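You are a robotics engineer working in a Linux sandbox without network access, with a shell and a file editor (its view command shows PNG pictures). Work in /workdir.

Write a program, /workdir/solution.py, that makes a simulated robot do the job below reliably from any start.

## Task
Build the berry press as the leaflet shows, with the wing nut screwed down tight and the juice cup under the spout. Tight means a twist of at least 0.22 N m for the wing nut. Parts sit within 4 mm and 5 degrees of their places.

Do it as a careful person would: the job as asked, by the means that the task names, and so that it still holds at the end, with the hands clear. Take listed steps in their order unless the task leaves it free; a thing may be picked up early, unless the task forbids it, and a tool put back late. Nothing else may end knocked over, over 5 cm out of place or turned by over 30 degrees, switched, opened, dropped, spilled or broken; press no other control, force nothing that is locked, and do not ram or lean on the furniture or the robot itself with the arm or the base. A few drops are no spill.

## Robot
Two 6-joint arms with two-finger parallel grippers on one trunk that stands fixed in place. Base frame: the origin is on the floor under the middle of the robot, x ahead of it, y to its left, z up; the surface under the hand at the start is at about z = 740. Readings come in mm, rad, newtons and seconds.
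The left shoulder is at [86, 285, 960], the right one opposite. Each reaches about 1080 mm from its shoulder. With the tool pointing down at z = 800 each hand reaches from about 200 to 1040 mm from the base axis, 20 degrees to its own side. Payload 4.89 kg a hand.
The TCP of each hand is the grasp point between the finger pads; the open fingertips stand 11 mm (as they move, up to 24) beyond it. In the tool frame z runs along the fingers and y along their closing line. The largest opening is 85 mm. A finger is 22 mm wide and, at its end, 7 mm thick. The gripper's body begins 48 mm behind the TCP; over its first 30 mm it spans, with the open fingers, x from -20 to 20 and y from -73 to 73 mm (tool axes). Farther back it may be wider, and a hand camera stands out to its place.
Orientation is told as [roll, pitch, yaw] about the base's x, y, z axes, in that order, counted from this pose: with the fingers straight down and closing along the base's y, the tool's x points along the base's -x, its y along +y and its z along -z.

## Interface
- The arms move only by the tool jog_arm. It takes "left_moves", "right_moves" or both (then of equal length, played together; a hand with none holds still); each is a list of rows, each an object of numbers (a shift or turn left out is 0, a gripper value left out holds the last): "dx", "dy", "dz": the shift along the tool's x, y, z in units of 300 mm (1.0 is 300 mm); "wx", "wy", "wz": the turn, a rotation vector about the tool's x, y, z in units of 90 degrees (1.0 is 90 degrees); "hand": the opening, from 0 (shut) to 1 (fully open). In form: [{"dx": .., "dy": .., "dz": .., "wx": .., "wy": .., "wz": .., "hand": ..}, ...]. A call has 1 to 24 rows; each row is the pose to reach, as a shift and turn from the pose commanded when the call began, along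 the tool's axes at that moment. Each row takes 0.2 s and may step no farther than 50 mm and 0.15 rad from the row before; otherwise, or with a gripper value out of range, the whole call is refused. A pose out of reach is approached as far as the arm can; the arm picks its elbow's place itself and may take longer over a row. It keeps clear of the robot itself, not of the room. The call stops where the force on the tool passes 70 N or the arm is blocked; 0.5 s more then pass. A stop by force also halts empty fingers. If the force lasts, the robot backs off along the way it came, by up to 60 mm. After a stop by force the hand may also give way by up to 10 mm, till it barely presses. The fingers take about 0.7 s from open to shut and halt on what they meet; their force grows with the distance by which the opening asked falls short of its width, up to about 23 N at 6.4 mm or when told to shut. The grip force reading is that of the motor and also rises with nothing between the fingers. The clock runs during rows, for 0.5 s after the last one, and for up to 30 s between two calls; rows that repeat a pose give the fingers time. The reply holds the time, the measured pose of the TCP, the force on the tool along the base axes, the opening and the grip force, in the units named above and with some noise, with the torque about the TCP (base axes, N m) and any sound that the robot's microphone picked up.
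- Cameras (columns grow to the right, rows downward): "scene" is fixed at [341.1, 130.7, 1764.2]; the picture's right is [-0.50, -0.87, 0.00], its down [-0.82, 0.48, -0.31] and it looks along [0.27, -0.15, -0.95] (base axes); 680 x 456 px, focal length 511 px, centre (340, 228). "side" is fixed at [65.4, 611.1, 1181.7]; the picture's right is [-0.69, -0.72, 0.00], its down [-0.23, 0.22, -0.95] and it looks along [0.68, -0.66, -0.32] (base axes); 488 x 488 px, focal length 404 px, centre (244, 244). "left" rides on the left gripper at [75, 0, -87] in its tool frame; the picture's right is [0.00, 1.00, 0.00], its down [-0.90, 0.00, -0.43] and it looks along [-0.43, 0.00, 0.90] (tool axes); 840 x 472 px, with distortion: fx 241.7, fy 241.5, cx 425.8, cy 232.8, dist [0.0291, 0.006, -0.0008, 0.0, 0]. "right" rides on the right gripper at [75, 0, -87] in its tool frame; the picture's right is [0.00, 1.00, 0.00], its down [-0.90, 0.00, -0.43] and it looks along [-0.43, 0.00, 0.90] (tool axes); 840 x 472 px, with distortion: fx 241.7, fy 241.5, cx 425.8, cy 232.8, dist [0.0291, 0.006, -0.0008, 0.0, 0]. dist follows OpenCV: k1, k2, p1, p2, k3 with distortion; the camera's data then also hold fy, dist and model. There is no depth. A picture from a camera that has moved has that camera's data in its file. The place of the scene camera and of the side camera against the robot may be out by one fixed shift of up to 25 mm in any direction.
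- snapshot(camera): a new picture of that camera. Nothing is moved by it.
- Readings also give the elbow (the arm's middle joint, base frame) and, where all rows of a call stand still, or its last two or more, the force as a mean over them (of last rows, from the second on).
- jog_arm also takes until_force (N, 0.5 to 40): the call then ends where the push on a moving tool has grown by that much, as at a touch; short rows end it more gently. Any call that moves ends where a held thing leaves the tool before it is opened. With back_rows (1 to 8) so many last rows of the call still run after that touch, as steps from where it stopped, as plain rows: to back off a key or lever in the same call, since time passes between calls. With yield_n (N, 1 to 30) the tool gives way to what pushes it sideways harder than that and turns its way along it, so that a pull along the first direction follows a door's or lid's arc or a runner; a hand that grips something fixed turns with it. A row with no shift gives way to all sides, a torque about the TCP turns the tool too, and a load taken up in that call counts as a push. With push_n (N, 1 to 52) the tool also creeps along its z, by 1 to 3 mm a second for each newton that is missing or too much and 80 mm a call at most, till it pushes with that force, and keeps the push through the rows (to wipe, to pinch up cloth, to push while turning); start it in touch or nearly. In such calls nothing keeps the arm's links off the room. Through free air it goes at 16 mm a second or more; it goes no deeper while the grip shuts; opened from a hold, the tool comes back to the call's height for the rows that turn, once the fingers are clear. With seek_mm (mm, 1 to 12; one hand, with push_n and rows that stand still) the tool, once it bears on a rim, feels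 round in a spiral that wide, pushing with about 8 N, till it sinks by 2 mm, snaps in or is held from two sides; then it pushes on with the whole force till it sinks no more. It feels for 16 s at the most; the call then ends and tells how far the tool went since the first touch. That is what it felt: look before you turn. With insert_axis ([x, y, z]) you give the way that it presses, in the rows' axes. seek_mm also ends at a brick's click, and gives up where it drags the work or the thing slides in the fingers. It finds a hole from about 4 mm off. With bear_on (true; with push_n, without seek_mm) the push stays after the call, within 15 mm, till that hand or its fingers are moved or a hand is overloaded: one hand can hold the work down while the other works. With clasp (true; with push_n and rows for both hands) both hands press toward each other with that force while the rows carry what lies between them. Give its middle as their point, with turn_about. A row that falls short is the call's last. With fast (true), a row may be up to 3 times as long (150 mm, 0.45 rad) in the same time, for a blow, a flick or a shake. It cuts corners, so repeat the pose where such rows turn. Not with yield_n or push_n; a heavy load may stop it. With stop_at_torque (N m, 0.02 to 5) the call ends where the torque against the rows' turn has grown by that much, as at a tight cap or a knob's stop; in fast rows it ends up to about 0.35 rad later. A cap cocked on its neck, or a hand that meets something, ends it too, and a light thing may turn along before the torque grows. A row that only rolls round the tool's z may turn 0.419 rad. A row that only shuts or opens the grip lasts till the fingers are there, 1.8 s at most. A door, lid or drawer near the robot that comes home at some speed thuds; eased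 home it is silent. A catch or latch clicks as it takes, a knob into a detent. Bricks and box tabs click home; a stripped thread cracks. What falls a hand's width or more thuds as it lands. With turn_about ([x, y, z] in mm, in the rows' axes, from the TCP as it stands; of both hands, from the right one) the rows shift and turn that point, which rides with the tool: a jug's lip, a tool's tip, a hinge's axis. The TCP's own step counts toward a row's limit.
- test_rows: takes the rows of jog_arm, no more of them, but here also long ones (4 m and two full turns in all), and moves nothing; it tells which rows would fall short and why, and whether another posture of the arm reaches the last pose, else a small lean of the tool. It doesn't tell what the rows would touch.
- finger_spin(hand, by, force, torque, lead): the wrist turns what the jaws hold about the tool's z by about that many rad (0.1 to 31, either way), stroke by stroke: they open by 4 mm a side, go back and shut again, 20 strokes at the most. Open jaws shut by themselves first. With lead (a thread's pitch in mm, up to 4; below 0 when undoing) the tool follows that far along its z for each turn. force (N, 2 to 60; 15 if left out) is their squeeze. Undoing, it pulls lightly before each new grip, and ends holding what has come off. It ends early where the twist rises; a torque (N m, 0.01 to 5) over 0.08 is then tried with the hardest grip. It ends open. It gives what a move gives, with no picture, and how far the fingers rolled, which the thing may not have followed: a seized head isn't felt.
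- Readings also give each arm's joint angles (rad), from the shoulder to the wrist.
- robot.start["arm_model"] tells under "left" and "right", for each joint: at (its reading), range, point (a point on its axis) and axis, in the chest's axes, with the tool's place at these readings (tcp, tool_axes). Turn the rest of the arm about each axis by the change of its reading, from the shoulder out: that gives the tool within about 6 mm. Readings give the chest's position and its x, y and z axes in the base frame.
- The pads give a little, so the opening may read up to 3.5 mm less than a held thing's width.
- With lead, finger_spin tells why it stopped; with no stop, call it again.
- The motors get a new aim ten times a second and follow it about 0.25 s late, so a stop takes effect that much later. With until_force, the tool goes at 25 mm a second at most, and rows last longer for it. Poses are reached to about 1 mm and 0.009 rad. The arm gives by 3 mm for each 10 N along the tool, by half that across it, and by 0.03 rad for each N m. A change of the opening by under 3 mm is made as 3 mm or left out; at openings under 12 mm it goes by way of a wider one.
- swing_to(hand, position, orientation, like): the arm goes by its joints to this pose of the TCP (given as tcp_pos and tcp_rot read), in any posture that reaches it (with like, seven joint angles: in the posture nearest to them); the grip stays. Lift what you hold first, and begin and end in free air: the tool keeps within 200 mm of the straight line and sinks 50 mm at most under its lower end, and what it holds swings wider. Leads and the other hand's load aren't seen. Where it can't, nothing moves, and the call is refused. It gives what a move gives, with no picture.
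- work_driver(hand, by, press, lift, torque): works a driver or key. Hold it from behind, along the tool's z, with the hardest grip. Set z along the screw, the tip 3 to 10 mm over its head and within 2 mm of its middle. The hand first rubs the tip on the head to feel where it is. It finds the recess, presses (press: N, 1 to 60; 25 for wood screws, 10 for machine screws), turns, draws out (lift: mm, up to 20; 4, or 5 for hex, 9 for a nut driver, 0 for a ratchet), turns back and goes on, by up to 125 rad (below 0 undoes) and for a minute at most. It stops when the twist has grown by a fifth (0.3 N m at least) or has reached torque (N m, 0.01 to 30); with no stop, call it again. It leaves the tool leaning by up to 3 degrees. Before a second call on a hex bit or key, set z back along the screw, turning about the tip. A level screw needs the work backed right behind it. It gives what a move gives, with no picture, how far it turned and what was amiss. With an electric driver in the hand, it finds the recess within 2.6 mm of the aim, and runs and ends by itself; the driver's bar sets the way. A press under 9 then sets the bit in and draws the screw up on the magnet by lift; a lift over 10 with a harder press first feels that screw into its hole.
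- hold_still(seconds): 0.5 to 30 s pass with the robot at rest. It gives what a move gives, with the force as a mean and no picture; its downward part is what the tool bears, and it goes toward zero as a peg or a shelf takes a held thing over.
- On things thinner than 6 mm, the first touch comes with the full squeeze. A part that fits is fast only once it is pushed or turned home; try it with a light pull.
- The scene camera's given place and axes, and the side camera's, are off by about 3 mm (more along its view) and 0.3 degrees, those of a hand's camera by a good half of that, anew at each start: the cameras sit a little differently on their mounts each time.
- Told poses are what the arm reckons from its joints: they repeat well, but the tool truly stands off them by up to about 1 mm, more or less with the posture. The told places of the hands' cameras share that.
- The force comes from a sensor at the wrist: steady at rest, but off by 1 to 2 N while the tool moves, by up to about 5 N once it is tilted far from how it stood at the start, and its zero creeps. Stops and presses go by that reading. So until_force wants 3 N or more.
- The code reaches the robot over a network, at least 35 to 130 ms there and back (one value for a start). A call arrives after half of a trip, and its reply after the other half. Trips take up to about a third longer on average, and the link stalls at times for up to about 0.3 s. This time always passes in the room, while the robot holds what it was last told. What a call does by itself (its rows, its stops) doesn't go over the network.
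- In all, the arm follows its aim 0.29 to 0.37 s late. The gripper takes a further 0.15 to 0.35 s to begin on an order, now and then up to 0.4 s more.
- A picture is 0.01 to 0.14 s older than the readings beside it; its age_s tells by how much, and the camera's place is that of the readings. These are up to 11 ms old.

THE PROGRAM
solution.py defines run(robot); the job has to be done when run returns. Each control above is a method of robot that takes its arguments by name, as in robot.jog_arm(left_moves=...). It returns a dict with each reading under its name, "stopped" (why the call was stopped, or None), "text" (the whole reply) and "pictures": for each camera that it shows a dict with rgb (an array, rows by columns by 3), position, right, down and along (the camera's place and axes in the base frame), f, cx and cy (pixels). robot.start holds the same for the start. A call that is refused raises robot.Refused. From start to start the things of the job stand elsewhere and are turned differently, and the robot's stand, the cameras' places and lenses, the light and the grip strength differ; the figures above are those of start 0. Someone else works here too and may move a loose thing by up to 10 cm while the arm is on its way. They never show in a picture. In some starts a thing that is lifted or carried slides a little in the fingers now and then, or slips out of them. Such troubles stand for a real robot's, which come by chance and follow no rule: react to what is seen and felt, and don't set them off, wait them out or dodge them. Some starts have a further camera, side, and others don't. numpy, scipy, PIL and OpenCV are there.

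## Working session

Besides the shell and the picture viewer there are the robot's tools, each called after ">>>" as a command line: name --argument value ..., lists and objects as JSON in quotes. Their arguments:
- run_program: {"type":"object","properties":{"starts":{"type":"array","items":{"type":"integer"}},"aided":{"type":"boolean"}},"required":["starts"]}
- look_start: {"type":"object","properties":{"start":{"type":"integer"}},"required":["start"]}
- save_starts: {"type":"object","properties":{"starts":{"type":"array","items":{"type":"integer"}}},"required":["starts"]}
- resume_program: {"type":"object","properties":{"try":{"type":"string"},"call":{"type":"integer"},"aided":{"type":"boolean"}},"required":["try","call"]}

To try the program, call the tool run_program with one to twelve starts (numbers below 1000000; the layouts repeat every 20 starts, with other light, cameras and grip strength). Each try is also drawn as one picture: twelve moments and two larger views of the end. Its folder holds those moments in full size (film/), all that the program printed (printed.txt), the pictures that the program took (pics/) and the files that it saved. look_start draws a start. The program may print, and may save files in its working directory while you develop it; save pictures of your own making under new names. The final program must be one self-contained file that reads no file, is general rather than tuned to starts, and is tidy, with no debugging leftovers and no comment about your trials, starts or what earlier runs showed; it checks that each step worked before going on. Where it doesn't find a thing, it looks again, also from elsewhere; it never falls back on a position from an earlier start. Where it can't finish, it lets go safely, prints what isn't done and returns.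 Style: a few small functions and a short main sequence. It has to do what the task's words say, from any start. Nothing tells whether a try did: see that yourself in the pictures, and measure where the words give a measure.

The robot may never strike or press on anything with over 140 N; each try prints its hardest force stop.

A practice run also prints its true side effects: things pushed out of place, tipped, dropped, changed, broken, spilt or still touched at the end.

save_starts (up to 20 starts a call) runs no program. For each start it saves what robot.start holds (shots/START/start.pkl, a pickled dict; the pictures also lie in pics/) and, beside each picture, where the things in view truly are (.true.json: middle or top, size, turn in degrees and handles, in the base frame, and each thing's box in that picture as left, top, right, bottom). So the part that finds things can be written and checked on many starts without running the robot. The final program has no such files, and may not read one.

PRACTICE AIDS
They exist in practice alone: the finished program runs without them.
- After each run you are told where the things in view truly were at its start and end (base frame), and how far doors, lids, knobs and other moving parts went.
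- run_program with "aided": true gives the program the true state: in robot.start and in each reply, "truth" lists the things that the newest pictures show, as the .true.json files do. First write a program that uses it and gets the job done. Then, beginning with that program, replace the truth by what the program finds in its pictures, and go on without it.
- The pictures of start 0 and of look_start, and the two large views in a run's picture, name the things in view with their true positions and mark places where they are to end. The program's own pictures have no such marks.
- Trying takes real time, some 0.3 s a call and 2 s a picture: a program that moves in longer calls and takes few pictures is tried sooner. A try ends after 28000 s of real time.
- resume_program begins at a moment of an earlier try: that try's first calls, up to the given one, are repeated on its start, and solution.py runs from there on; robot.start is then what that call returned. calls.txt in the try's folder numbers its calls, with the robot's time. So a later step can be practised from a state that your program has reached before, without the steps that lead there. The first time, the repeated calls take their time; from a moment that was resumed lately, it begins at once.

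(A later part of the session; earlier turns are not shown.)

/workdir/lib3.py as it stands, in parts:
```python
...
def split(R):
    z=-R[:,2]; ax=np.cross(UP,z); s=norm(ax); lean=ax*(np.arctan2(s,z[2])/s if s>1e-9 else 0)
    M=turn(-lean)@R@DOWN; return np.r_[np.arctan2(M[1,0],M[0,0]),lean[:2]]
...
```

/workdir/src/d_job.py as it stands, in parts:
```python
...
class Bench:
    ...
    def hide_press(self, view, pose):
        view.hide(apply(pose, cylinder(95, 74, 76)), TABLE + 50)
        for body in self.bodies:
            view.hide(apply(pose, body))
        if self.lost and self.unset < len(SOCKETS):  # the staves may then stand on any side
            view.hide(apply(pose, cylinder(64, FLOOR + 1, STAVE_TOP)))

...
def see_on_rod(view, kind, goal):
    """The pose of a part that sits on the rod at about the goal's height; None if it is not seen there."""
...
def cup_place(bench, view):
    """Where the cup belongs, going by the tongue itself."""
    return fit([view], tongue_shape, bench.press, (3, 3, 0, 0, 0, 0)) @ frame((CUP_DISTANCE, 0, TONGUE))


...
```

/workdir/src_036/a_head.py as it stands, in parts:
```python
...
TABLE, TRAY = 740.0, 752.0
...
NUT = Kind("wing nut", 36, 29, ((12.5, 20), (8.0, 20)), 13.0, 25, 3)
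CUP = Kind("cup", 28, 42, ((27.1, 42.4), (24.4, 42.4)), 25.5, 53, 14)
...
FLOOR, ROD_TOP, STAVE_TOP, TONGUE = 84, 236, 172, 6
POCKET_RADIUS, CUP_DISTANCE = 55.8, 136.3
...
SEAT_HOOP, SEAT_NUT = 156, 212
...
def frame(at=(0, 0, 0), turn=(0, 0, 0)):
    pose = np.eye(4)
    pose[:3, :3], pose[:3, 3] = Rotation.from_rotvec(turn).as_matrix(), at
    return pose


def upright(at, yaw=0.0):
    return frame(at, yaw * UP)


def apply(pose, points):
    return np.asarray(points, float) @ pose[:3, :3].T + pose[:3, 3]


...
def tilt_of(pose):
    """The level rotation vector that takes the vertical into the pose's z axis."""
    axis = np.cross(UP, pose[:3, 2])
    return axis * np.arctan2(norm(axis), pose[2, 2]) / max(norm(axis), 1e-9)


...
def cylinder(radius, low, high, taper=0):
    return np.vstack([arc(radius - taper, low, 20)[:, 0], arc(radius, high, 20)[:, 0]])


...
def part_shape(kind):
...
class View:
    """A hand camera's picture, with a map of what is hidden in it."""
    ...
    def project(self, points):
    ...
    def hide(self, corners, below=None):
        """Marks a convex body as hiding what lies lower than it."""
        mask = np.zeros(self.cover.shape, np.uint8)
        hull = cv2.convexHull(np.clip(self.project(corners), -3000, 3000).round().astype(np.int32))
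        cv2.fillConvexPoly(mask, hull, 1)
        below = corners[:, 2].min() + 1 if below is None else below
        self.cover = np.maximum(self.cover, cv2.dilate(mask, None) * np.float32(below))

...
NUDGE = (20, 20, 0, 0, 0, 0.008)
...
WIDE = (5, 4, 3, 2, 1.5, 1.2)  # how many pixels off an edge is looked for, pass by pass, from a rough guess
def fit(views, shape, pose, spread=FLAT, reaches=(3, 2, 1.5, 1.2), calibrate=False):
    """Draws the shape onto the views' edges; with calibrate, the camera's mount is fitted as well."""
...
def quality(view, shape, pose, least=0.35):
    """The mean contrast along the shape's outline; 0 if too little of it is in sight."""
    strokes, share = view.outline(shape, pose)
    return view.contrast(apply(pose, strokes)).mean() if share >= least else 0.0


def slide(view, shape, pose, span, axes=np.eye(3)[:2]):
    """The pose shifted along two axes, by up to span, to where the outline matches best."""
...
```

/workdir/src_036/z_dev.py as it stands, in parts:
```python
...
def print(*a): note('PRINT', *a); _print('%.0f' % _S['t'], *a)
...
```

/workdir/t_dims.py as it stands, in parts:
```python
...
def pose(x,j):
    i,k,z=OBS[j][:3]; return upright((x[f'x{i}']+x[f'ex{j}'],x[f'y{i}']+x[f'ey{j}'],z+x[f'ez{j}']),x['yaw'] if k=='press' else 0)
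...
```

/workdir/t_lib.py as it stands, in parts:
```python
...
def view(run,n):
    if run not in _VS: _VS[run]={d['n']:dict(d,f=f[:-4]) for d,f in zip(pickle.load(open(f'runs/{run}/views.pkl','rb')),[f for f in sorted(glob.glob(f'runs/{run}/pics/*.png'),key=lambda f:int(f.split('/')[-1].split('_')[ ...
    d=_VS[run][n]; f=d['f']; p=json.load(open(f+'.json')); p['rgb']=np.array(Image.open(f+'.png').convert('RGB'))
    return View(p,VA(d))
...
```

View /workdir/v/o.png

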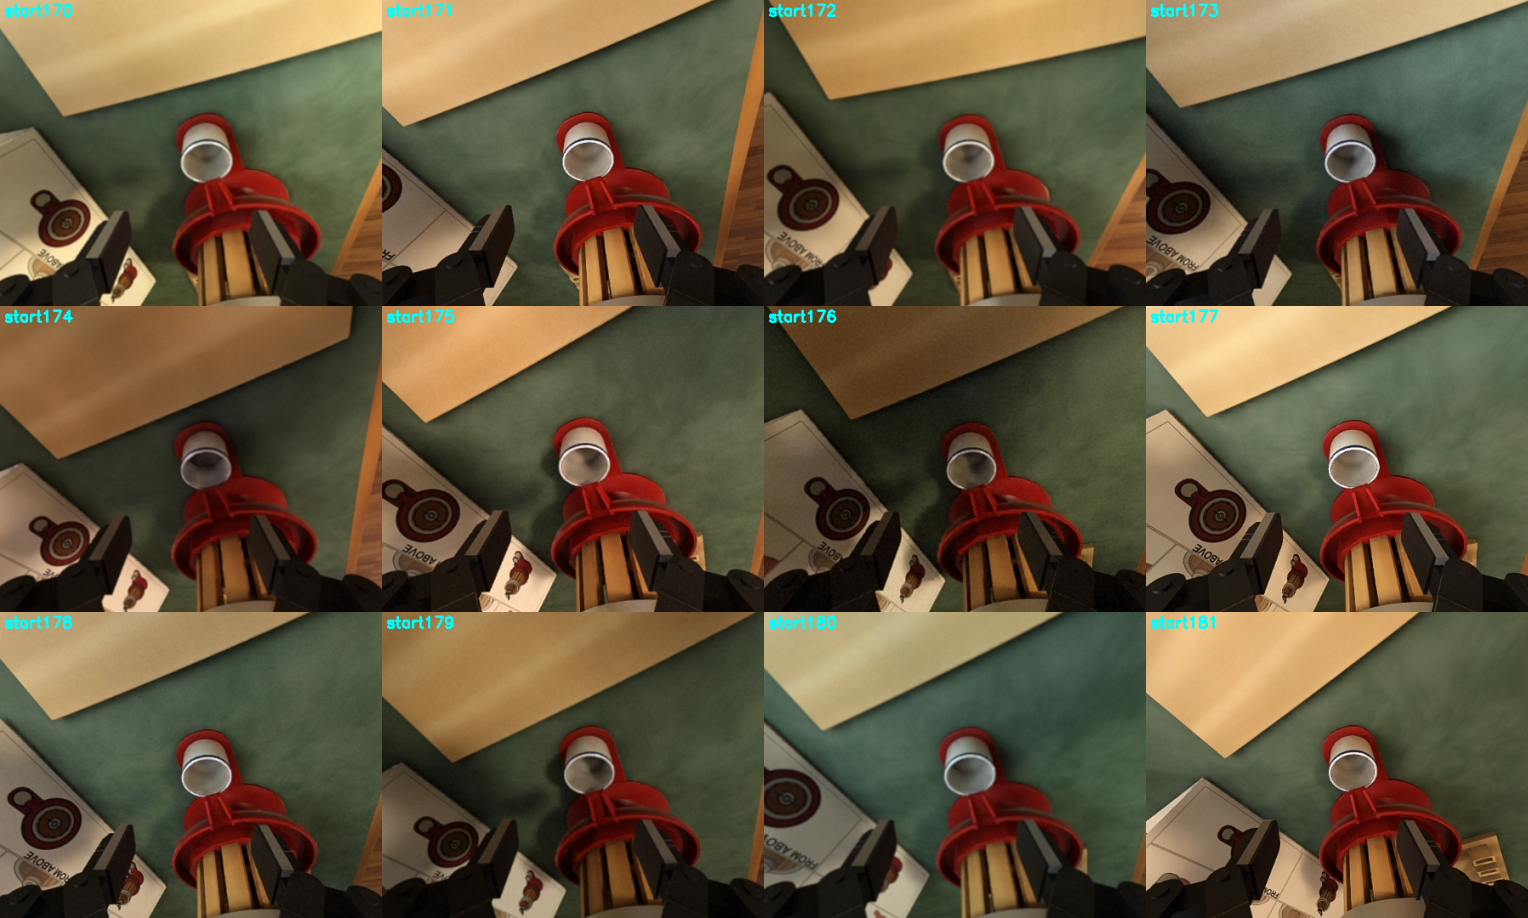

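View /workdir/runs/037_start179/film.png

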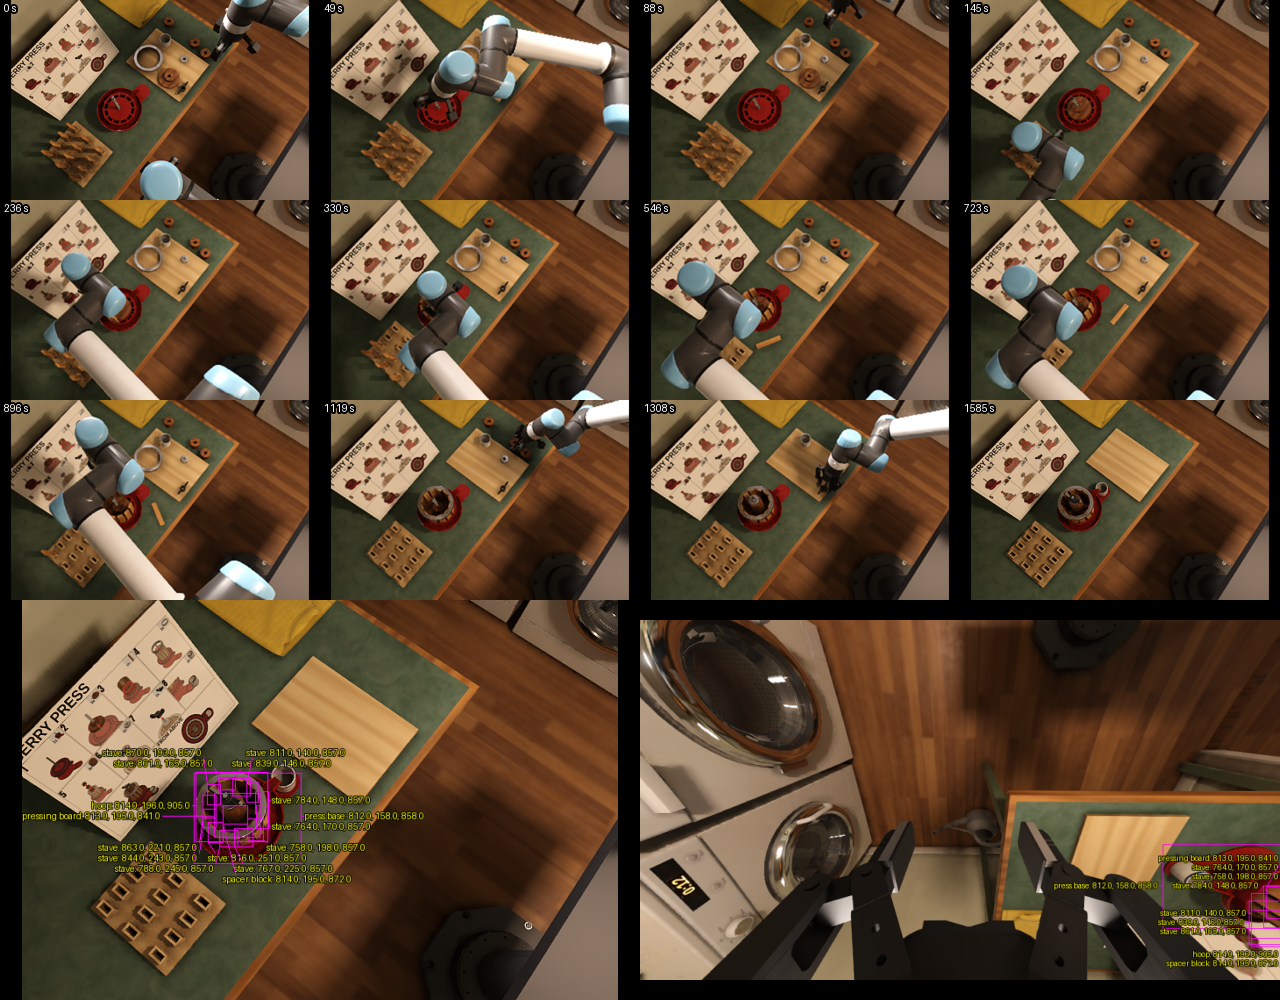

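```bash
cd /workdir && cat runs/037_start170/pics/575_right.json | cut -c1-900; echo; cat t53.py | head -60; echo ------; cat t66.py; for d in runs/037_start*; do cmp $d/solution.py solution.py && echo -n "same "; done; echo; ls runs/037_start170/pics | grep png | sort -n | tail -22 | tr '\n' ' '; grep -n snapshot runs/037_start170/calls.txt | tail -22 | tr '\n' ' '
```

```text
{"position": [605.6, -113.6, 964.3], "right": [-0.9704, 0.2411, -0.0088], "down": [0.1743, 0.7262, 0.665], "along": [0.1668, 0.6438, -0.7468], "f": 241.7, "cx": 425.8, "cy": 232.8, "fy": 241.5, "dist": [0.0291, 0.006, -0.0008, 0.0, 0], "model": "radial", "age_s": 0.112}

import glob,sys,re
for f in sorted(sum([glob.glob(f'runs/{r}_start*/notes.txt') for r in sys.argv[1:]],[])):
    steps=open(f).read().split('> achieve')[1:]; out=[]
    for k,s in enumerate(steps):
        L=s.split('\n'); rel=[i for i,l in enumerate(L) if ' release ' in l]
        if not rel: continue
        q=[l.split()[5]+('' if l.split()[6]=='OK' else 'x') for l in L[rel[-1]:] if l.split()[2:3]==['fit'] and 'press_' not in l]
        if len(q)>1: out.append('%s:%s'%(L[0].strip()[:8] or k,','.join(q)))
    if out: print(f[5:17],*out)
------
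exec(open('t58.py').read().split("res={}")[0])
shape=part_shape(CUP); G=frame((CUP_DISTANCE,0,TONGUE)); R=[]
for d in sorted(glob.glob(f'runs/{sys.argv[1]}_start*')):
    N=open(d+'/notes.txt').read().split('\n')
    A_=[(i,l) for i,l in enumerate(N) if 'AROUND' in l]
    for k,part in enumerate((A_[:6],A_[6:])):
        prev=P(nums(part[0][1])); pl=[l for l in N[:part[0][0]] if 'fit' in l and 'press_' in l]; n0=int(pl[-1].split()[0])
        vs=[view(d[5:],n) for n in [n0]+[int(l.split()[0]) for _,l in part]]
        b=Bn(); b.bodies=b.bodies[:1]; b.press=prev
        for v in vs:
            b.hide_press(v,prev); v.hide(apply(prev@G,cylinder(CUP.radius+1,-1.5,CUP.height)))
        pr=fit(vs,press_shape,prev,FLAT,WIDE); goal=pr@G
        cup=fit(vs,shape,slide(vs[0],shape,goal,8),(20,20,3,0,0,0),WIDE); true=(inv(goal)@cup)[:3,3]
        g=cup_place(b,vs[0]); c=fit(vs[:1],shape,slide(vs[0],shape,g,8)); R.append(true)
        print(d[-3:],k,'multi',true.round(1),'own check',(inv(g)@c)[:2,3].round(1))
print(np.mean(R,0).round(2),np.std(R,0).round(2))
same same same same same same same same same same same same 
399_right.png 401_right.png 403_right.png 406_right.png 413_right.png 420_right.png 423_right.png 425_right.png 427_right.png 429_right.png 433_right.png 439_right.png 452_right.png 456_left.png 544_left.png 548_right.png 550_right.png 552_right.png 554_right.png 557_right.png 562_right.png 575_right.png 352:352 625.8 s snapshot 354:354 628.7 s snapshot 356:356 634.0 s snapshot 359:359 639.2 s snapshot 365:365 653.9 s snapshot 372:372 663.8 s snapshot 375:375 668.5 s snapshot 377:377 673.2 s snapshot 379:379 676.0 s snapshot 381:381 682.1 s snapshot 384:384 687.5 s snapshot 390:390 700.3 s snapshot 403:403 716.7 s snapshot 406:406 725.0 s snapshot 491:491 889.1 s snapshot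 494:494 895.5 s snapshot 496:496 900.2 s snapshot 498:498 902.6 s snapshot 500:500 907.5 s snapshot 503:503 912.1 s snapshot 508:508 922.4 s snapshot 520:520 940.3 s snapshot 
```

```bash
cd /workdir && cat > t67.py <<'E'
"""offline end check of a run without the dev wrapper: cup offset on the tongue, nut height; montages"""
from t_lib import *
RUN=sys.argv[1]
CT=np.array([[0,1,0],[-0.9026,0,-0.4305],[-0.4305,0,0.9026]]).T
class TA:
    def __init__(s,p,width):
        R=np.array([p['right'],p['down'],p['along']]).T@inv(CT); R=Rotation.from_matrix(R).as_matrix()
        s.pose=np.eye(4); s.pose[:3,:3]=R@np.diag([-1.,1,-1]); s.pose[:3,3]=np.array(p['position'])-R@[75,0,-87]
        s.width=width; s.mount=np.eye(4)
def load(f,width):
    p=json.load(open(f[:-4]+'.json')); p['rgb']=np.array(Image.open(f).convert('RGB')); return View(p,TA(p,width))
class Bn(Bench):
    def __init__(s): s.bodies=[cylinder(6,FLOOR,ROD_TOP),cylinder(64,FLOOR+1,STAVE_TOP)]; s.lost=False; s.unset=0
TR=dict((int(a),(float(b),float(c),float(d),float(e),float(g))) for a,b,c,d,e,g in (l.split() for l in open(f'truth_{RUN}.txt')))
nuts=[];ends=[];cups=[]
for d in sorted(glob.glob(f'runs/{RUN}_start*')):
    fs=sorted(glob.glob(d+'/pics/*.png'),key=lambda f:int(f.split('/')[-1].split('_')[0]))
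    px,py,yaw,rx,ry=TR[int(d[-3:])]; yaw=np.radians(yaw)
    rod=upright((px-37.2*np.cos(yaw),py-37.2*np.sin(yaw),TABLE),yaw)
    v=load(fs[-1],72); b=Bn(); G=frame((CUP_DISTANCE,0,TONGUE))
    b.hide_press(v,rod); v.hide(apply(rod@G,cylinder(CUP.radius+1,-1.5,CUP.height)))
    b.press=fit([v],press_shape,slide(v,press_shape,rod,6),NUDGE,WIDE)
    g=cup_place(b,v); sh=part_shape(CUP); c=fit([v],sh,slide(v,sh,g,8))
    k=max(i for i in range(len(fs)-1) if fs[i].endswith('left.png') and int(fs[i].split('/')[-1].split('_')[0])-int(fs[i-1].split('/')[-1].split('_')[0])>40)
    w=load(fs[k],85); b2=Bn(); b2.bodies=[cylinder(6,FLOOR,ROD_TOP)]; b2.hide_press(w,rod); w.hide(apply(rod,cylinder(69,FLOOR+1,STAVE_TOP+3)))
    pr=fit([w],press_shape,slide(w,press_shape,rod,6),NUDGE,WIDE); w=load(fs[k],85)
    nut=see_on_rod(w,NUT,frame((*pr[:2,3],TABLE+SEAT_NUT)))
    print(d[-3:],'cup off',(inv(g)@c)[:2,3].round(1),'q %.2f'%quality(v,sh,c),'| nut',fs[k].split('/')[-1],None if nut is None else 'z %.1f tilt %.1f deg'%(nut[2,3],np.degrees(norm(tilt_of(nut)))))
    u,vv=w.project(np.array([*pr[:2,3],TABLE+SEAT_NUT])).astype(int)
    im=cv2.resize(w.lens['rgb'][max(vv-95,0):max(vv-95,0)+170,u-95:u+95,::-1],(380,340),interpolation=cv2.INTER_CUBIC); cv2.putText(im,d[-3:],(5,18),0,.6,(255,255,0),2); nuts.append(im)
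    f=sorted(glob.glob(d+'/film/*.png'))[-1]; im=cv2.resize(cv2.imread(f),(380,255),interpolation=cv2.INTER_AREA); cv2.putText(im,d[-3:],(5,18),0,.6,(255,255,0),2); ends.append(im)
for name,ims in (('n',nuts),('e',ends)):
    while len(ims)%4: ims.append(ims[0]*0)
    cv2.imwrite(f'v/{name}.png',np.vstack([np.hstack(ims[k:k+4]) for k in range(0,len(ims),4)]))
E
cat > truth_037.txt <<'E'
170 606 114 -81 600 150
171 674 182 -86 671 219
172 860 71 -77 851 107
173 741 32 -82 736 69
174 639 53 -89 638 90
175 827 145 -92 828 183
176 648 128 -87 647 165
177 793 135 -89 793 172
178 671 194 -87 669 231
179 812 158 -93 814 195
180 729 88 -89 728 125
181 846 226 -100 853 263
E
python3 t67.py 037
```

```text
170 cup off [-0.7 -0.6] q 0.89 | nut 544_left.png z 953.4 tilt 0.3 deg
171 cup off [-0.8 -1.1] q 0.92 | nut 534_left.png z 952.7 tilt 2.5 deg
172 cup off [0.5 0.8] q 0.88 | nut 548_left.png z 950.1 tilt 0.2 deg
173 cup off [-0.7  0.5] q 0.87 | nut 546_left.png z 953.8 tilt 0.8 deg
174 cup off [-1.4 -2.3] q 0.86 | nut 554_left.png z 955.8 tilt 0.8 deg
175 cup off [-0.5 -1.6] q 0.89 | nut 568_left.png z 953.6 tilt 1.6 deg
176 cup off [-0.9 -0.8] q 0.81 | nut 566_left.png z 952.3 tilt 0.8 deg
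177 cup off [ 0.4 -0.6] q 0.91 | nut 533_left.png z 949.2 tilt 1.2 deg
178 cup off [-0.  -0.6] q 0.90 | nut 532_left.png z 952.0 tilt 0.4 deg
179 cup off [-0.1 -0.5] q 0.87 | nut 830_left.png z 951.8 tilt 1.2 deg
180 cup off [-0.6 -0.4] q 0.90 | nut 566_left.png z 949.8 tilt 2.2 deg
181 cup off [-1.2 -1.4] q 0.89 | nut 654_left.png z 949.9 tilt 0.3 deg
```

View /workdir/v/n.png

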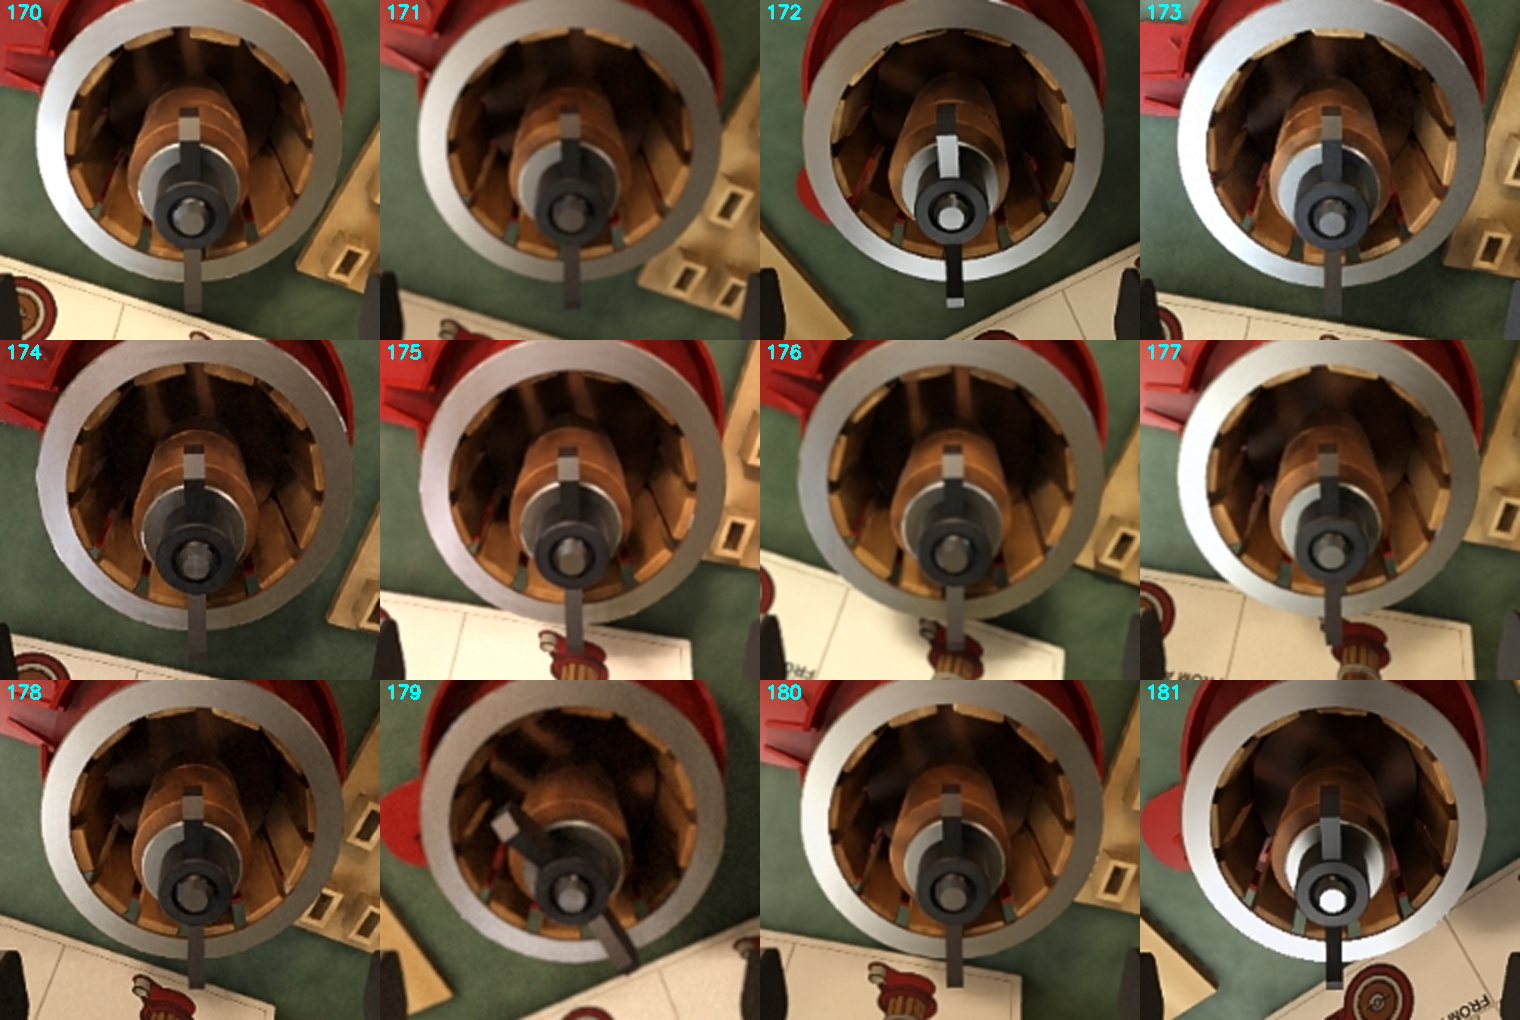

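View /workdir/v/e.png

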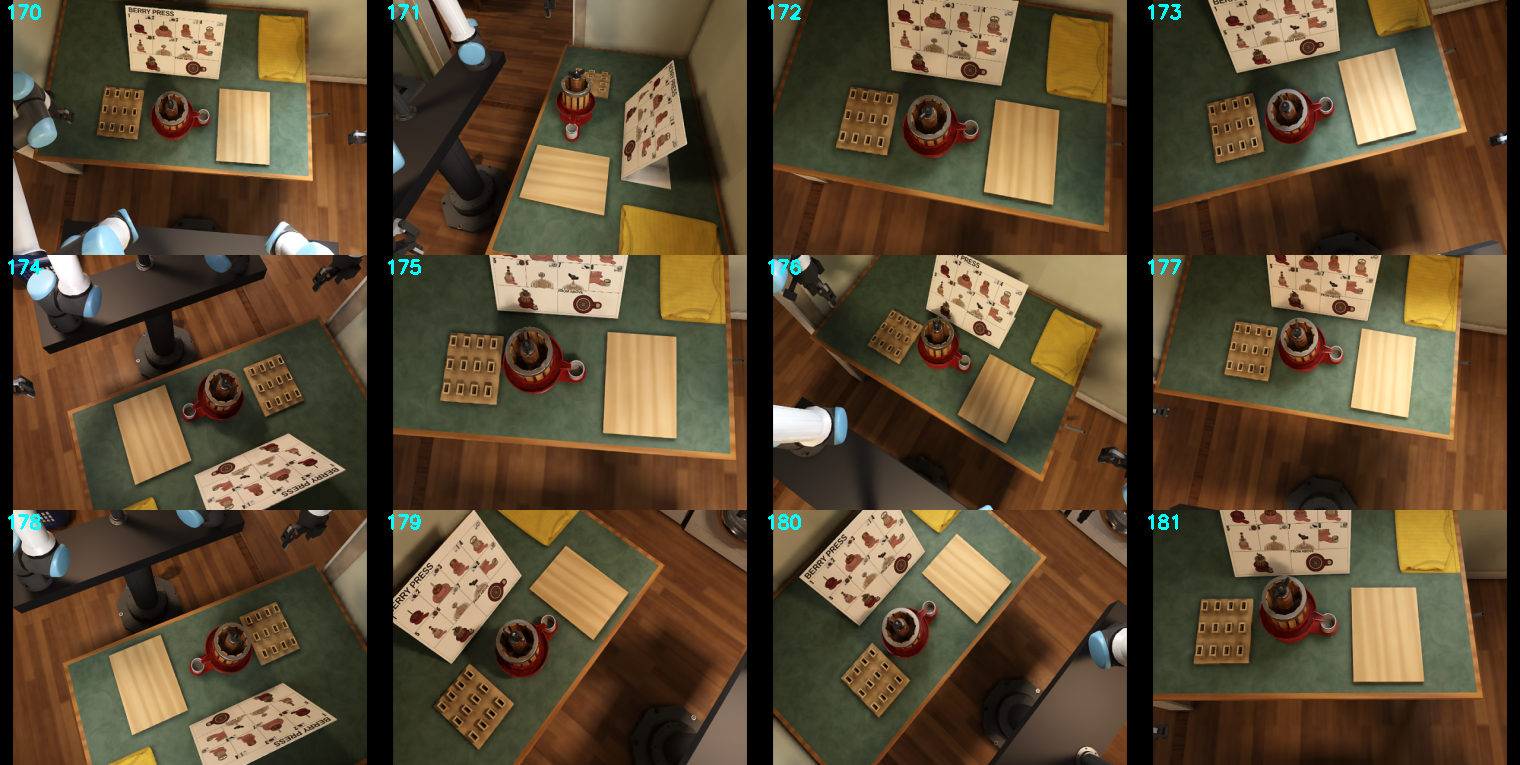

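>>> run_program --starts '[182,183,184,185,186,187,188,189]'

```text
start 182: the program ran to its end; ended at 995 s after 542 calls; force stops 0; side effects: none; picture: runs/038_start182/film.png
truly, at the start (base frame, mm): press base middle [775.0, 77.0, 858.0], turned -80.0 degrees; stave middle [701.0, 408.0, 807.0], turned -90.0 degrees; stave middle [701.0, 363.0, 807.0], turned -90.0 degrees; stave middle [701.0, 318.0, 807.0], turned -90.0 degrees; stave middle [702.0, 273.0, 807.0], turned -90.0 degrees; stave middle [776.0, 408.0, 807.0], turned -90.0 degrees; stave middle [776.0, 363.0, 807.0], turned -90.0 degrees; stave middle [776.0, 318.0, 807.0], turned -90.0 degrees; stave middle [777.0, 273.0, 807.0], turned -90.0 degrees; stave middle [851.0, 408.0, 807.0], turned -90.0 degrees; stave middle [851.0, 363.0, 807.0], turned -90.0 degrees; stave middle [851.0, 318.0, 807.0], turned -90.0 degrees; stave middle [852.0, 273.0, 807.0], turned -90.0 degrees; hoop middle [834.0, -180.0, 761.0], turned -90.0 degrees; pressing board middle [697.0, -162.0, 769.0], turned -90.0 degrees; spacer block middle [810.0, -369.0, 754.0], turned 110.0 degrees
truly, at the end (base frame, mm): press base middle [775.0, 77.0, 858.0], turned -80.0 degrees; stave middle [803.0, 71.0, 857.0], turned -50.0 degrees; stave middle [714.0, 104.0, 857.0], turned -170.0 degrees; stave middle [811.0, 149.0, 857.0], turned -140.0 degrees; stave middle [758.0, 167.0, 857.0], turned -80.0 degrees; stave middle [749.0, 61.0, 857.0], turned -110.0 degrees; stave middle [821.0, 95.0, 857.0], turned -20.0 degrees; stave middle [716.0, 133.0, 857.0], turned -20.0 degrees; stave middle [787.0, 166.0, 857.0], turned -110.0 degrees; stave middle [778.0, 58.0, 857.0], turned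 -80.0 degrees; stave middle [726.0, 78.0, 857.0], turned -140.0 degrees; stave middle [823.0, 123.0, 857.0], turned -170.0 degrees; stave middle [732.0, 157.0, 857.0], turned -51.0 degrees; hoop middle [769.0, 113.0, 906.0], turned -98.0 degrees; pressing board middle [768.0, 113.0, 841.0], turned -68.0 degrees; spacer block middle [769.0, 115.0, 900.0], turned 77.0 degrees
Trouble: the spacer is no longer where it was seen
Trouble: the wing nut is no longer where it was seen
The press is built.

start 183: the program ran to its end; ended at 924 s after 526 calls; force stops 0; side effects: none; picture: runs/038_start183/film.png
truly, at the start (base frame, mm): press base middle [620.0, 89.0, 858.0], turned -90.0 degrees; stave middle [537.0, 408.0, 807.0], turned -90.0 degrees; stave middle [537.0, 362.0, 807.0], turned -90.0 degrees; stave middle [537.0, 317.0, 807.0], turned -90.0 degrees; stave middle [537.0, 272.0, 807.0], turned -90.0 degrees; stave middle [612.0, 408.0, 807.0], turned -90.0 degrees; stave middle [612.0, 362.0, 807.0], turned -90.0 degrees; stave middle [612.0, 317.0, 807.0], turned -90.0 degrees; stave middle [612.0, 272.0, 807.0], turned -90.0 degrees; stave middle [687.0, 408.0, 807.0], turned -90.0 degrees; stave middle [687.0, 362.0, 807.0], turned -90.0 degrees; stave middle [687.0, 317.0, 807.0], turned -90.0 degrees; stave middle [687.0, 272.0, 807.0], turned -90.0 degrees; hoop middle [697.0, -180.0, 761.0], turned -74.0 degrees; pressing board middle [547.0, -162.0, 769.0], turned -90.0 degrees; spacer block middle [742.0, -326.0, 766.0], turned -70.0 degrees
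truly, at the end (base frame, mm): press base middle [620.0, 89.0, 858.0], turned -90.0 degrees; stave middle [647.0, 78.0, 857.0], turned -60.0 degrees; stave middle [564.0, 127.0, 857.0], turned 0.0 degrees; stave middle [668.0, 154.0, 857.0], turned -150.0 degrees; stave middle [620.0, 183.0, 857.0], turned -89.0 degrees; stave middle [592.0, 78.0, 857.0], turned -120.0 degrees; stave middle [667.0, 100.0, 857.0], turned -30.0 degrees; stave middle [571.0, 155.0, 857.0], turned -30.0 degrees; stave middle [647.0, 175.0, 857.0], turned -120.0 degrees; stave middle [619.0, 70.0, 857.0], turned -90.0 degrees; stave middle [571.0, 99.0, 857.0], turned -149.0 degrees; stave middle [675.0, 127.0, 857.0], turned 0.0 degrees; stave middle [592.0, 175.0, 857.0], turned -60.0 degrees; hoop middle [619.0, 126.0, 906.0], turned -46.0 degrees; pressing board middle [619.0, 126.0, 841.0], turned -77.0 degrees; spacer block middle [620.0, 126.0, 928.0], turned -27.0 degrees
The press is built.

start 184: the program ran to its end; ended at 907 s after 518 calls; force stops 0; side effects: none; picture: runs/038_start184/film.png
truly, at the start (base frame, mm): press base middle [766.0, 57.0, 858.0], turned -89.0 degrees; stave middle [687.0, 408.0, 807.0], turned -90.0 degrees; stave middle [687.0, 362.0, 807.0], turned -90.0 degrees; stave middle [687.0, 317.0, 807.0], turned -90.0 degrees; stave middle [687.0, 272.0, 807.0], turned -90.0 degrees; stave middle [762.0, 408.0, 807.0], turned -90.0 degrees; stave middle [762.0, 362.0, 807.0], turned -90.0 degrees; stave middle [762.0, 317.0, 807.0], turned -90.0 degrees; stave middle [762.0, 272.0, 807.0], turned -90.0 degrees; stave middle [837.0, 408.0, 807.0], turned -90.0 degrees; stave middle [837.0, 362.0, 807.0], turned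 -90.0 degrees; stave middle [837.0, 317.0, 807.0], turned -90.0 degrees; stave middle [837.0, 272.0, 807.0], turned -90.0 degrees; hoop middle [834.0, -180.0, 761.0], turned -90.0 degrees; pressing board middle [639.0, -171.0, 769.0], turned 21.0 degrees; spacer block middle [877.0, -302.0, 766.0], turned -90.0 degrees
truly, at the end (base frame, mm): press base middle [766.0, 57.0, 858.0], turned -89.0 degrees; stave middle [794.0, 47.0, 857.0], turned -59.0 degrees; stave middle [709.0, 93.0, 857.0], turned -178.0 degrees; stave middle [814.0, 123.0, 857.0], turned -149.0 degrees; stave middle [765.0, 150.0, 857.0], turned -88.0 degrees; stave middle [738.0, 45.0, 857.0], turned -119.0 degrees; stave middle [814.0, 67.0, 857.0], turned -29.0 degrees; stave middle [717.0, 121.0, 857.0], turned -30.0 degrees; stave middle [792.0, 143.0, 857.0], turned -119.0 degrees; stave middle [766.0, 38.0, 857.0], turned -89.0 degrees; stave middle [717.0, 65.0, 857.0], turned -149.0 degrees; stave middle [822.0, 95.0, 857.0], turned -179.0 degrees; stave middle [736.0, 142.0, 857.0], turned -59.0 degrees; hoop middle [765.0, 94.0, 906.0], turned -69.0 degrees; pressing board middle [765.0, 94.0, 841.0], turned 24.0 degrees; spacer block middle [766.0, 95.0, 900.0], turned -77.0 degrees
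The press is built.

start 185: the program ran to its end; ended at 1047 s after 555 calls; force stops 0; side effects: none; picture: runs/038_start185/film.png
truly, at the start (base frame, mm): press base middle [597.0, 54.0, 858.0], turned -89.0 degrees; stave middle [549.0, 407.0, 807.0], turned -88.0 degrees; stave middle [551.0, 362.0, 807.0], turned -88.0 degrees; stave middle [552.0, 317.0, 807.0], turned -88.0 degrees; stave middle [554.0, 273.0, 807.0], turned -88.0 degrees; stave middle [624.0, 410.0, 807.0], turned -88.0 degrees; stave middle [625.0, 365.0, 807.0], turned -88.0 degrees; stave middle [627.0, 320.0, 807.0], turned -88.0 degrees; stave middle [629.0, 275.0, 807.0], turned -88.0 degrees; stave middle [699.0, 413.0, 807.0], turned -88.0 degrees; stave middle [700.0, 368.0, 807.0], turned -88.0 degrees; stave middle [702.0, 323.0, 807.0], turned -88.0 degrees; stave middle [703.0, 278.0, 807.0], turned -88.0 degrees; hoop middle [684.0, -180.0, 761.0], turned -90.0 degrees; pressing board middle [547.0, -162.0, 769.0], turned -90.0 degrees; spacer block middle [597.0, -375.0, 754.0], turned -109.0 degrees
truly, at the end (base frame, mm): press base middle [597.0, 54.0, 858.0], turned -89.0 degrees; stave middle [624.0, 44.0, 857.0], turned -59.0 degrees; stave middle [540.0, 90.0, 857.0], turned -179.0 degrees; stave middle [644.0, 120.0, 857.0], turned -149.0 degrees; stave middle [595.0, 147.0, 857.0], turned -88.0 degrees; stave middle [569.0, 42.0, 857.0], turned -119.0 degrees; stave middle [644.0, 64.0, 857.0], turned -29.0 degrees; stave middle [547.0, 118.0, 857.0], turned -29.0 degrees; stave middle [623.0, 140.0, 857.0], turned -119.0 degrees; stave middle [597.0, 35.0, 857.0], turned -89.0 degrees; stave middle [548.0, 63.0, 857.0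], turned -149.0 degrees; stave middle [652.0, 92.0, 857.0], turned -179.0 degrees; stave middle [567.0, 139.0, 857.0], turned -59.0 degrees; hoop middle [595.0, 90.0, 906.0], turned -64.0 degrees; pressing board middle [597.0, 90.0, 841.0], turned -76.0 degrees; spacer block middle [596.0, 90.0, 872.0], turned -26.0 degrees
Trouble: the spacer is no longer where it was seen
Trouble: the part slipped out of the fingers
The press is built.

start 186: the program ran to its end; ended at 964 s after 517 calls; force stops 0; side effects: none; picture: runs/038_start186/film.png
truly, at the start (base frame, mm): press base middle [649.0, 111.0, 858.0], turned -94.0 degrees; stave middle [537.0, 458.0, 807.0], turned -90.0 degrees; stave middle [537.0, 413.0, 807.0], turned -90.0 degrees; stave middle [537.0, 368.0, 807.0], turned -90.0 degrees; stave middle [537.0, 323.0, 807.0], turned -90.0 degrees; stave middle [612.0, 458.0, 807.0], turned -90.0 degrees; stave middle [612.0, 413.0, 807.0], turned -90.0 degrees; stave middle [612.0, 368.0, 807.0], turned -90.0 degrees; stave middle [612.0, 323.0, 807.0], turned -90.0 degrees; stave middle [687.0, 458.0, 807.0], turned -90.0 degrees; stave middle [687.0, 413.0, 807.0], turned -90.0 degrees; stave middle [687.0, 368.0, 807.0], turned -90.0 degrees; stave middle [687.0, 323.0, 807.0], turned -90.0 degrees; hoop middle [685.0, -138.0, 761.0], turned -90.0 degrees; pressing board middle [548.0, -120.0, 769.0], turned -90.0 degrees; spacer block middle [756.0, -247.0, 766.0], turned -100.0 degrees
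truly, at the end (base frame, mm): press base middle [649.0, 111.0, 858.0], turned -94.0 degrees; stave middle [676.0, 99.0, 857.0], turned -64.0 degrees; stave middle [596.0, 152.0, 857.0], turned -4.0 degrees; stave middle [701.0, 174.0, 857.0], turned -154.0 degrees; stave middle [655.0, 204.0, 857.0], turned -94.0 degrees; stave middle [620.0, 102.0, 857.0], turned -124.0 degrees; stave middle [698.0, 118.0, 857.0], turned -34.0 degrees; stave middle [605.0, 179.0, 857.0], turned -34.0 degrees; stave middle [682.0, 195.0, 857.0], turned -124.0 degrees; stave middle [648.0, 93.0, 857.0], turned -94.0 degrees; stave middle [601.0, 124.0, 857.0], turned -154.0 degrees; stave middle [707.0, 145.0, 857.0], turned -3.0 degrees; stave middle [627.0, 199.0, 857.0], turned -63.0 degrees; hoop middle [652.0, 148.0, 905.0], turned -76.0 degrees; pressing board middle [652.0, 149.0, 841.0], turned -76.0 degrees; spacer block middle [652.0, 148.0, 872.0], turned -59.0 degrees
Trouble: the spacer is no longer where it was seen
The press is built.

start 187: the program ran to its end; ended at 965 s after 523 calls; force stops 0; side effects: none; picture: runs/038_start187/film.png
truly, at the start (base frame, mm): press base middle [771.0, 73.0, 858.0], turned -94.0 degrees; stave middle [698.0, 406.0, 807.0], turned -90.0 degrees; stave middle [698.0, 361.0, 807.0], turned -90.0 degrees; stave middle [698.0, 316.0, 807.0], turned -90.0 degrees; stave middle [697.0, 271.0, 807.0], turned -90.0 degrees; stave middle [773.0, 406.0, 807.0], turned -90.0 degrees; stave middle [773.0, 361.0, 807.0], turned -90.0 degrees; stave middle [773.0, 316.0, 807.0], turned -90.0 degrees; stave middle [772.0, 271.0, 807.0], turned -90.0 degrees; stave middle [848.0, 406.0, 807.0], turned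 -90.0 degrees; stave middle [848.0, 361.0, 807.0], turned -90.0 degrees; stave middle [848.0, 316.0, 807.0], turned -90.0 degrees; stave middle [847.0, 271.0, 807.0], turned -90.0 degrees; hoop middle [963.0, -234.0, 757.0], turned -177.0 degrees; pressing board middle [697.0, -162.0, 769.0], turned -90.0 degrees; spacer block middle [715.0, -285.0, 766.0], turned 37.0 degrees
truly, at the end (base frame, mm): press base middle [771.0, 73.0, 858.0], turned -94.0 degrees; stave middle [798.0, 61.0, 857.0], turned -64.0 degrees; stave middle [718.0, 114.0, 857.0], turned -4.0 degrees; stave middle [824.0, 135.0, 857.0], turned -153.0 degrees; stave middle [777.0, 165.0, 857.0], turned -94.0 degrees; stave middle [742.0, 63.0, 857.0], turned -124.0 degrees; stave middle [820.0, 79.0, 857.0], turned -34.0 degrees; stave middle [727.0, 141.0, 857.0], turned -34.0 degrees; stave middle [804.0, 157.0, 857.0], turned -124.0 degrees; stave middle [770.0, 54.0, 857.0], turned -94.0 degrees; stave middle [724.0, 85.0, 857.0], turned -154.0 degrees; stave middle [829.0, 106.0, 857.0], turned -4.0 degrees; stave middle [749.0, 160.0, 857.0], turned -64.0 degrees; hoop middle [774.0, 110.0, 906.0], turned -141.0 degrees; pressing board middle [773.0, 110.0, 841.0], turned -68.0 degrees; spacer block middle [775.0, 110.0, 900.0], turned 61.0 degrees
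The press is built.

start 188: the program ran to its end; ended at 953 s after 528 calls; force stops 0; side effects: none; picture: runs/038_start188/film.png
truly, at the start (base frame, mm): press base middle [717.0, 79.0, 858.0], turned -77.0 degrees; stave middle [639.0, 409.0, 807.0], turned -88.0 degrees; stave middle [641.0, 364.0, 807.0], turned -88.0 degrees; stave middle [642.0, 319.0, 807.0], turned -88.0 degrees; stave middle [643.0, 274.0, 807.0], turned -88.0 degrees; stave middle [714.0, 411.0, 807.0], turned -88.0 degrees; stave middle [716.0, 366.0, 807.0], turned -88.0 degrees; stave middle [717.0, 321.0, 807.0], turned -88.0 degrees; stave middle [718.0, 276.0, 807.0], turned -88.0 degrees; stave middle [789.0, 413.0, 807.0], turned -88.0 degrees; stave middle [791.0, 368.0, 807.0], turned -88.0 degrees; stave middle [792.0, 324.0, 807.0], turned -88.0 degrees; stave middle [793.0, 279.0, 807.0], turned -88.0 degrees; hoop middle [784.0, -180.0, 761.0], turned -90.0 degrees; pressing board middle [647.0, -162.0, 769.0], turned -90.0 degrees; spacer block middle [764.0, -390.0, 754.0], turned -17.0 degrees
truly, at the end (base frame, mm): press base middle [717.0, 79.0, 858.0], turned -77.0 degrees; stave middle [747.0, 74.0, 857.0], turned -48.0 degrees; stave middle [654.0, 103.0, 857.0], turned -167.0 degrees; stave middle [750.0, 153.0, 857.0], turned -137.0 degrees; stave middle [696.0, 170.0, 857.0], turned -77.0 degrees; stave middle [692.0, 62.0, 857.0], turned -107.0 degrees; stave middle [762.0, 99.0, 857.0], turned -17.0 degrees; stave middle [655.0, 132.0, 857.0], turned -17.0 degrees; stave middle [725.0, 168.0, 857.0], turned -108.0 degrees; stave middle [721.0, 60.0, 857.0], turned -77.0 degrees; stave middle [668.0, 77.0, 857.0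], turned -137.0 degrees; stave middle [763.0, 128.0, 857.0], turned -167.0 degrees; stave middle [671.0, 156.0, 857.0], turned -47.0 degrees; hoop middle [709.0, 115.0, 905.0], turned -66.0 degrees; pressing board middle [709.0, 115.0, 841.0], turned -80.0 degrees; spacer block middle [708.0, 115.0, 872.0], turned 23.0 degrees
The press is built.

start 189: the program ran to its end; ended at 957 s after 548 calls; force stops 0; side effects: none; picture: runs/038_start189/film.png
truly, at the start (base frame, mm): press base middle [784.0, 122.0, 858.0], turned -97.0 degrees; stave middle [737.0, 458.0, 807.0], turned -90.0 degrees; stave middle [737.0, 413.0, 807.0], turned -90.0 degrees; stave middle [737.0, 368.0, 807.0], turned -90.0 degrees; stave middle [737.0, 323.0, 807.0], turned -90.0 degrees; stave middle [812.0, 458.0, 807.0], turned -90.0 degrees; stave middle [812.0, 413.0, 807.0], turned -90.0 degrees; stave middle [812.0, 368.0, 807.0], turned -90.0 degrees; stave middle [812.0, 323.0, 807.0], turned -90.0 degrees; stave middle [887.0, 458.0, 807.0], turned -90.0 degrees; stave middle [887.0, 413.0, 807.0], turned -90.0 degrees; stave middle [887.0, 368.0, 807.0], turned -90.0 degrees; stave middle [887.0, 323.0, 807.0], turned -90.0 degrees; hoop middle [884.0, -130.0, 761.0], turned -90.0 degrees; pressing board middle [747.0, -112.0, 769.0], turned -90.0 degrees; spacer block middle [907.0, -324.0, 754.0], turned 152.0 degrees
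truly, at the end (base frame, mm): press base middle [784.0, 122.0, 858.0], turned -97.0 degrees; stave middle [810.0, 108.0, 857.0], turned -67.0 degrees; stave middle [733.0, 166.0, 857.0], turned -8.0 degrees; stave middle [840.0, 181.0, 857.0], turned -157.0 degrees; stave middle [795.0, 215.0, 857.0], turned -97.0 degrees; stave middle [755.0, 114.0, 857.0], turned -127.0 degrees; stave middle [833.0, 125.0, 857.0], turned -37.0 degrees; stave middle [744.0, 193.0, 857.0], turned -37.0 degrees; stave middle [822.0, 204.0, 857.0], turned -127.0 degrees; stave middle [782.0, 104.0, 857.0], turned -97.0 degrees; stave middle [737.0, 137.0, 857.0], turned -157.0 degrees; stave middle [844.0, 152.0, 857.0], turned -7.0 degrees; stave middle [767.0, 210.0, 857.0], turned -67.0 degrees; hoop middle [789.0, 159.0, 905.0], turned -69.0 degrees; pressing board middle [788.0, 158.0, 841.0], turned -81.0 degrees; spacer block middle [788.0, 160.0, 900.0], turned 155.0 degrees
The press is built.
```

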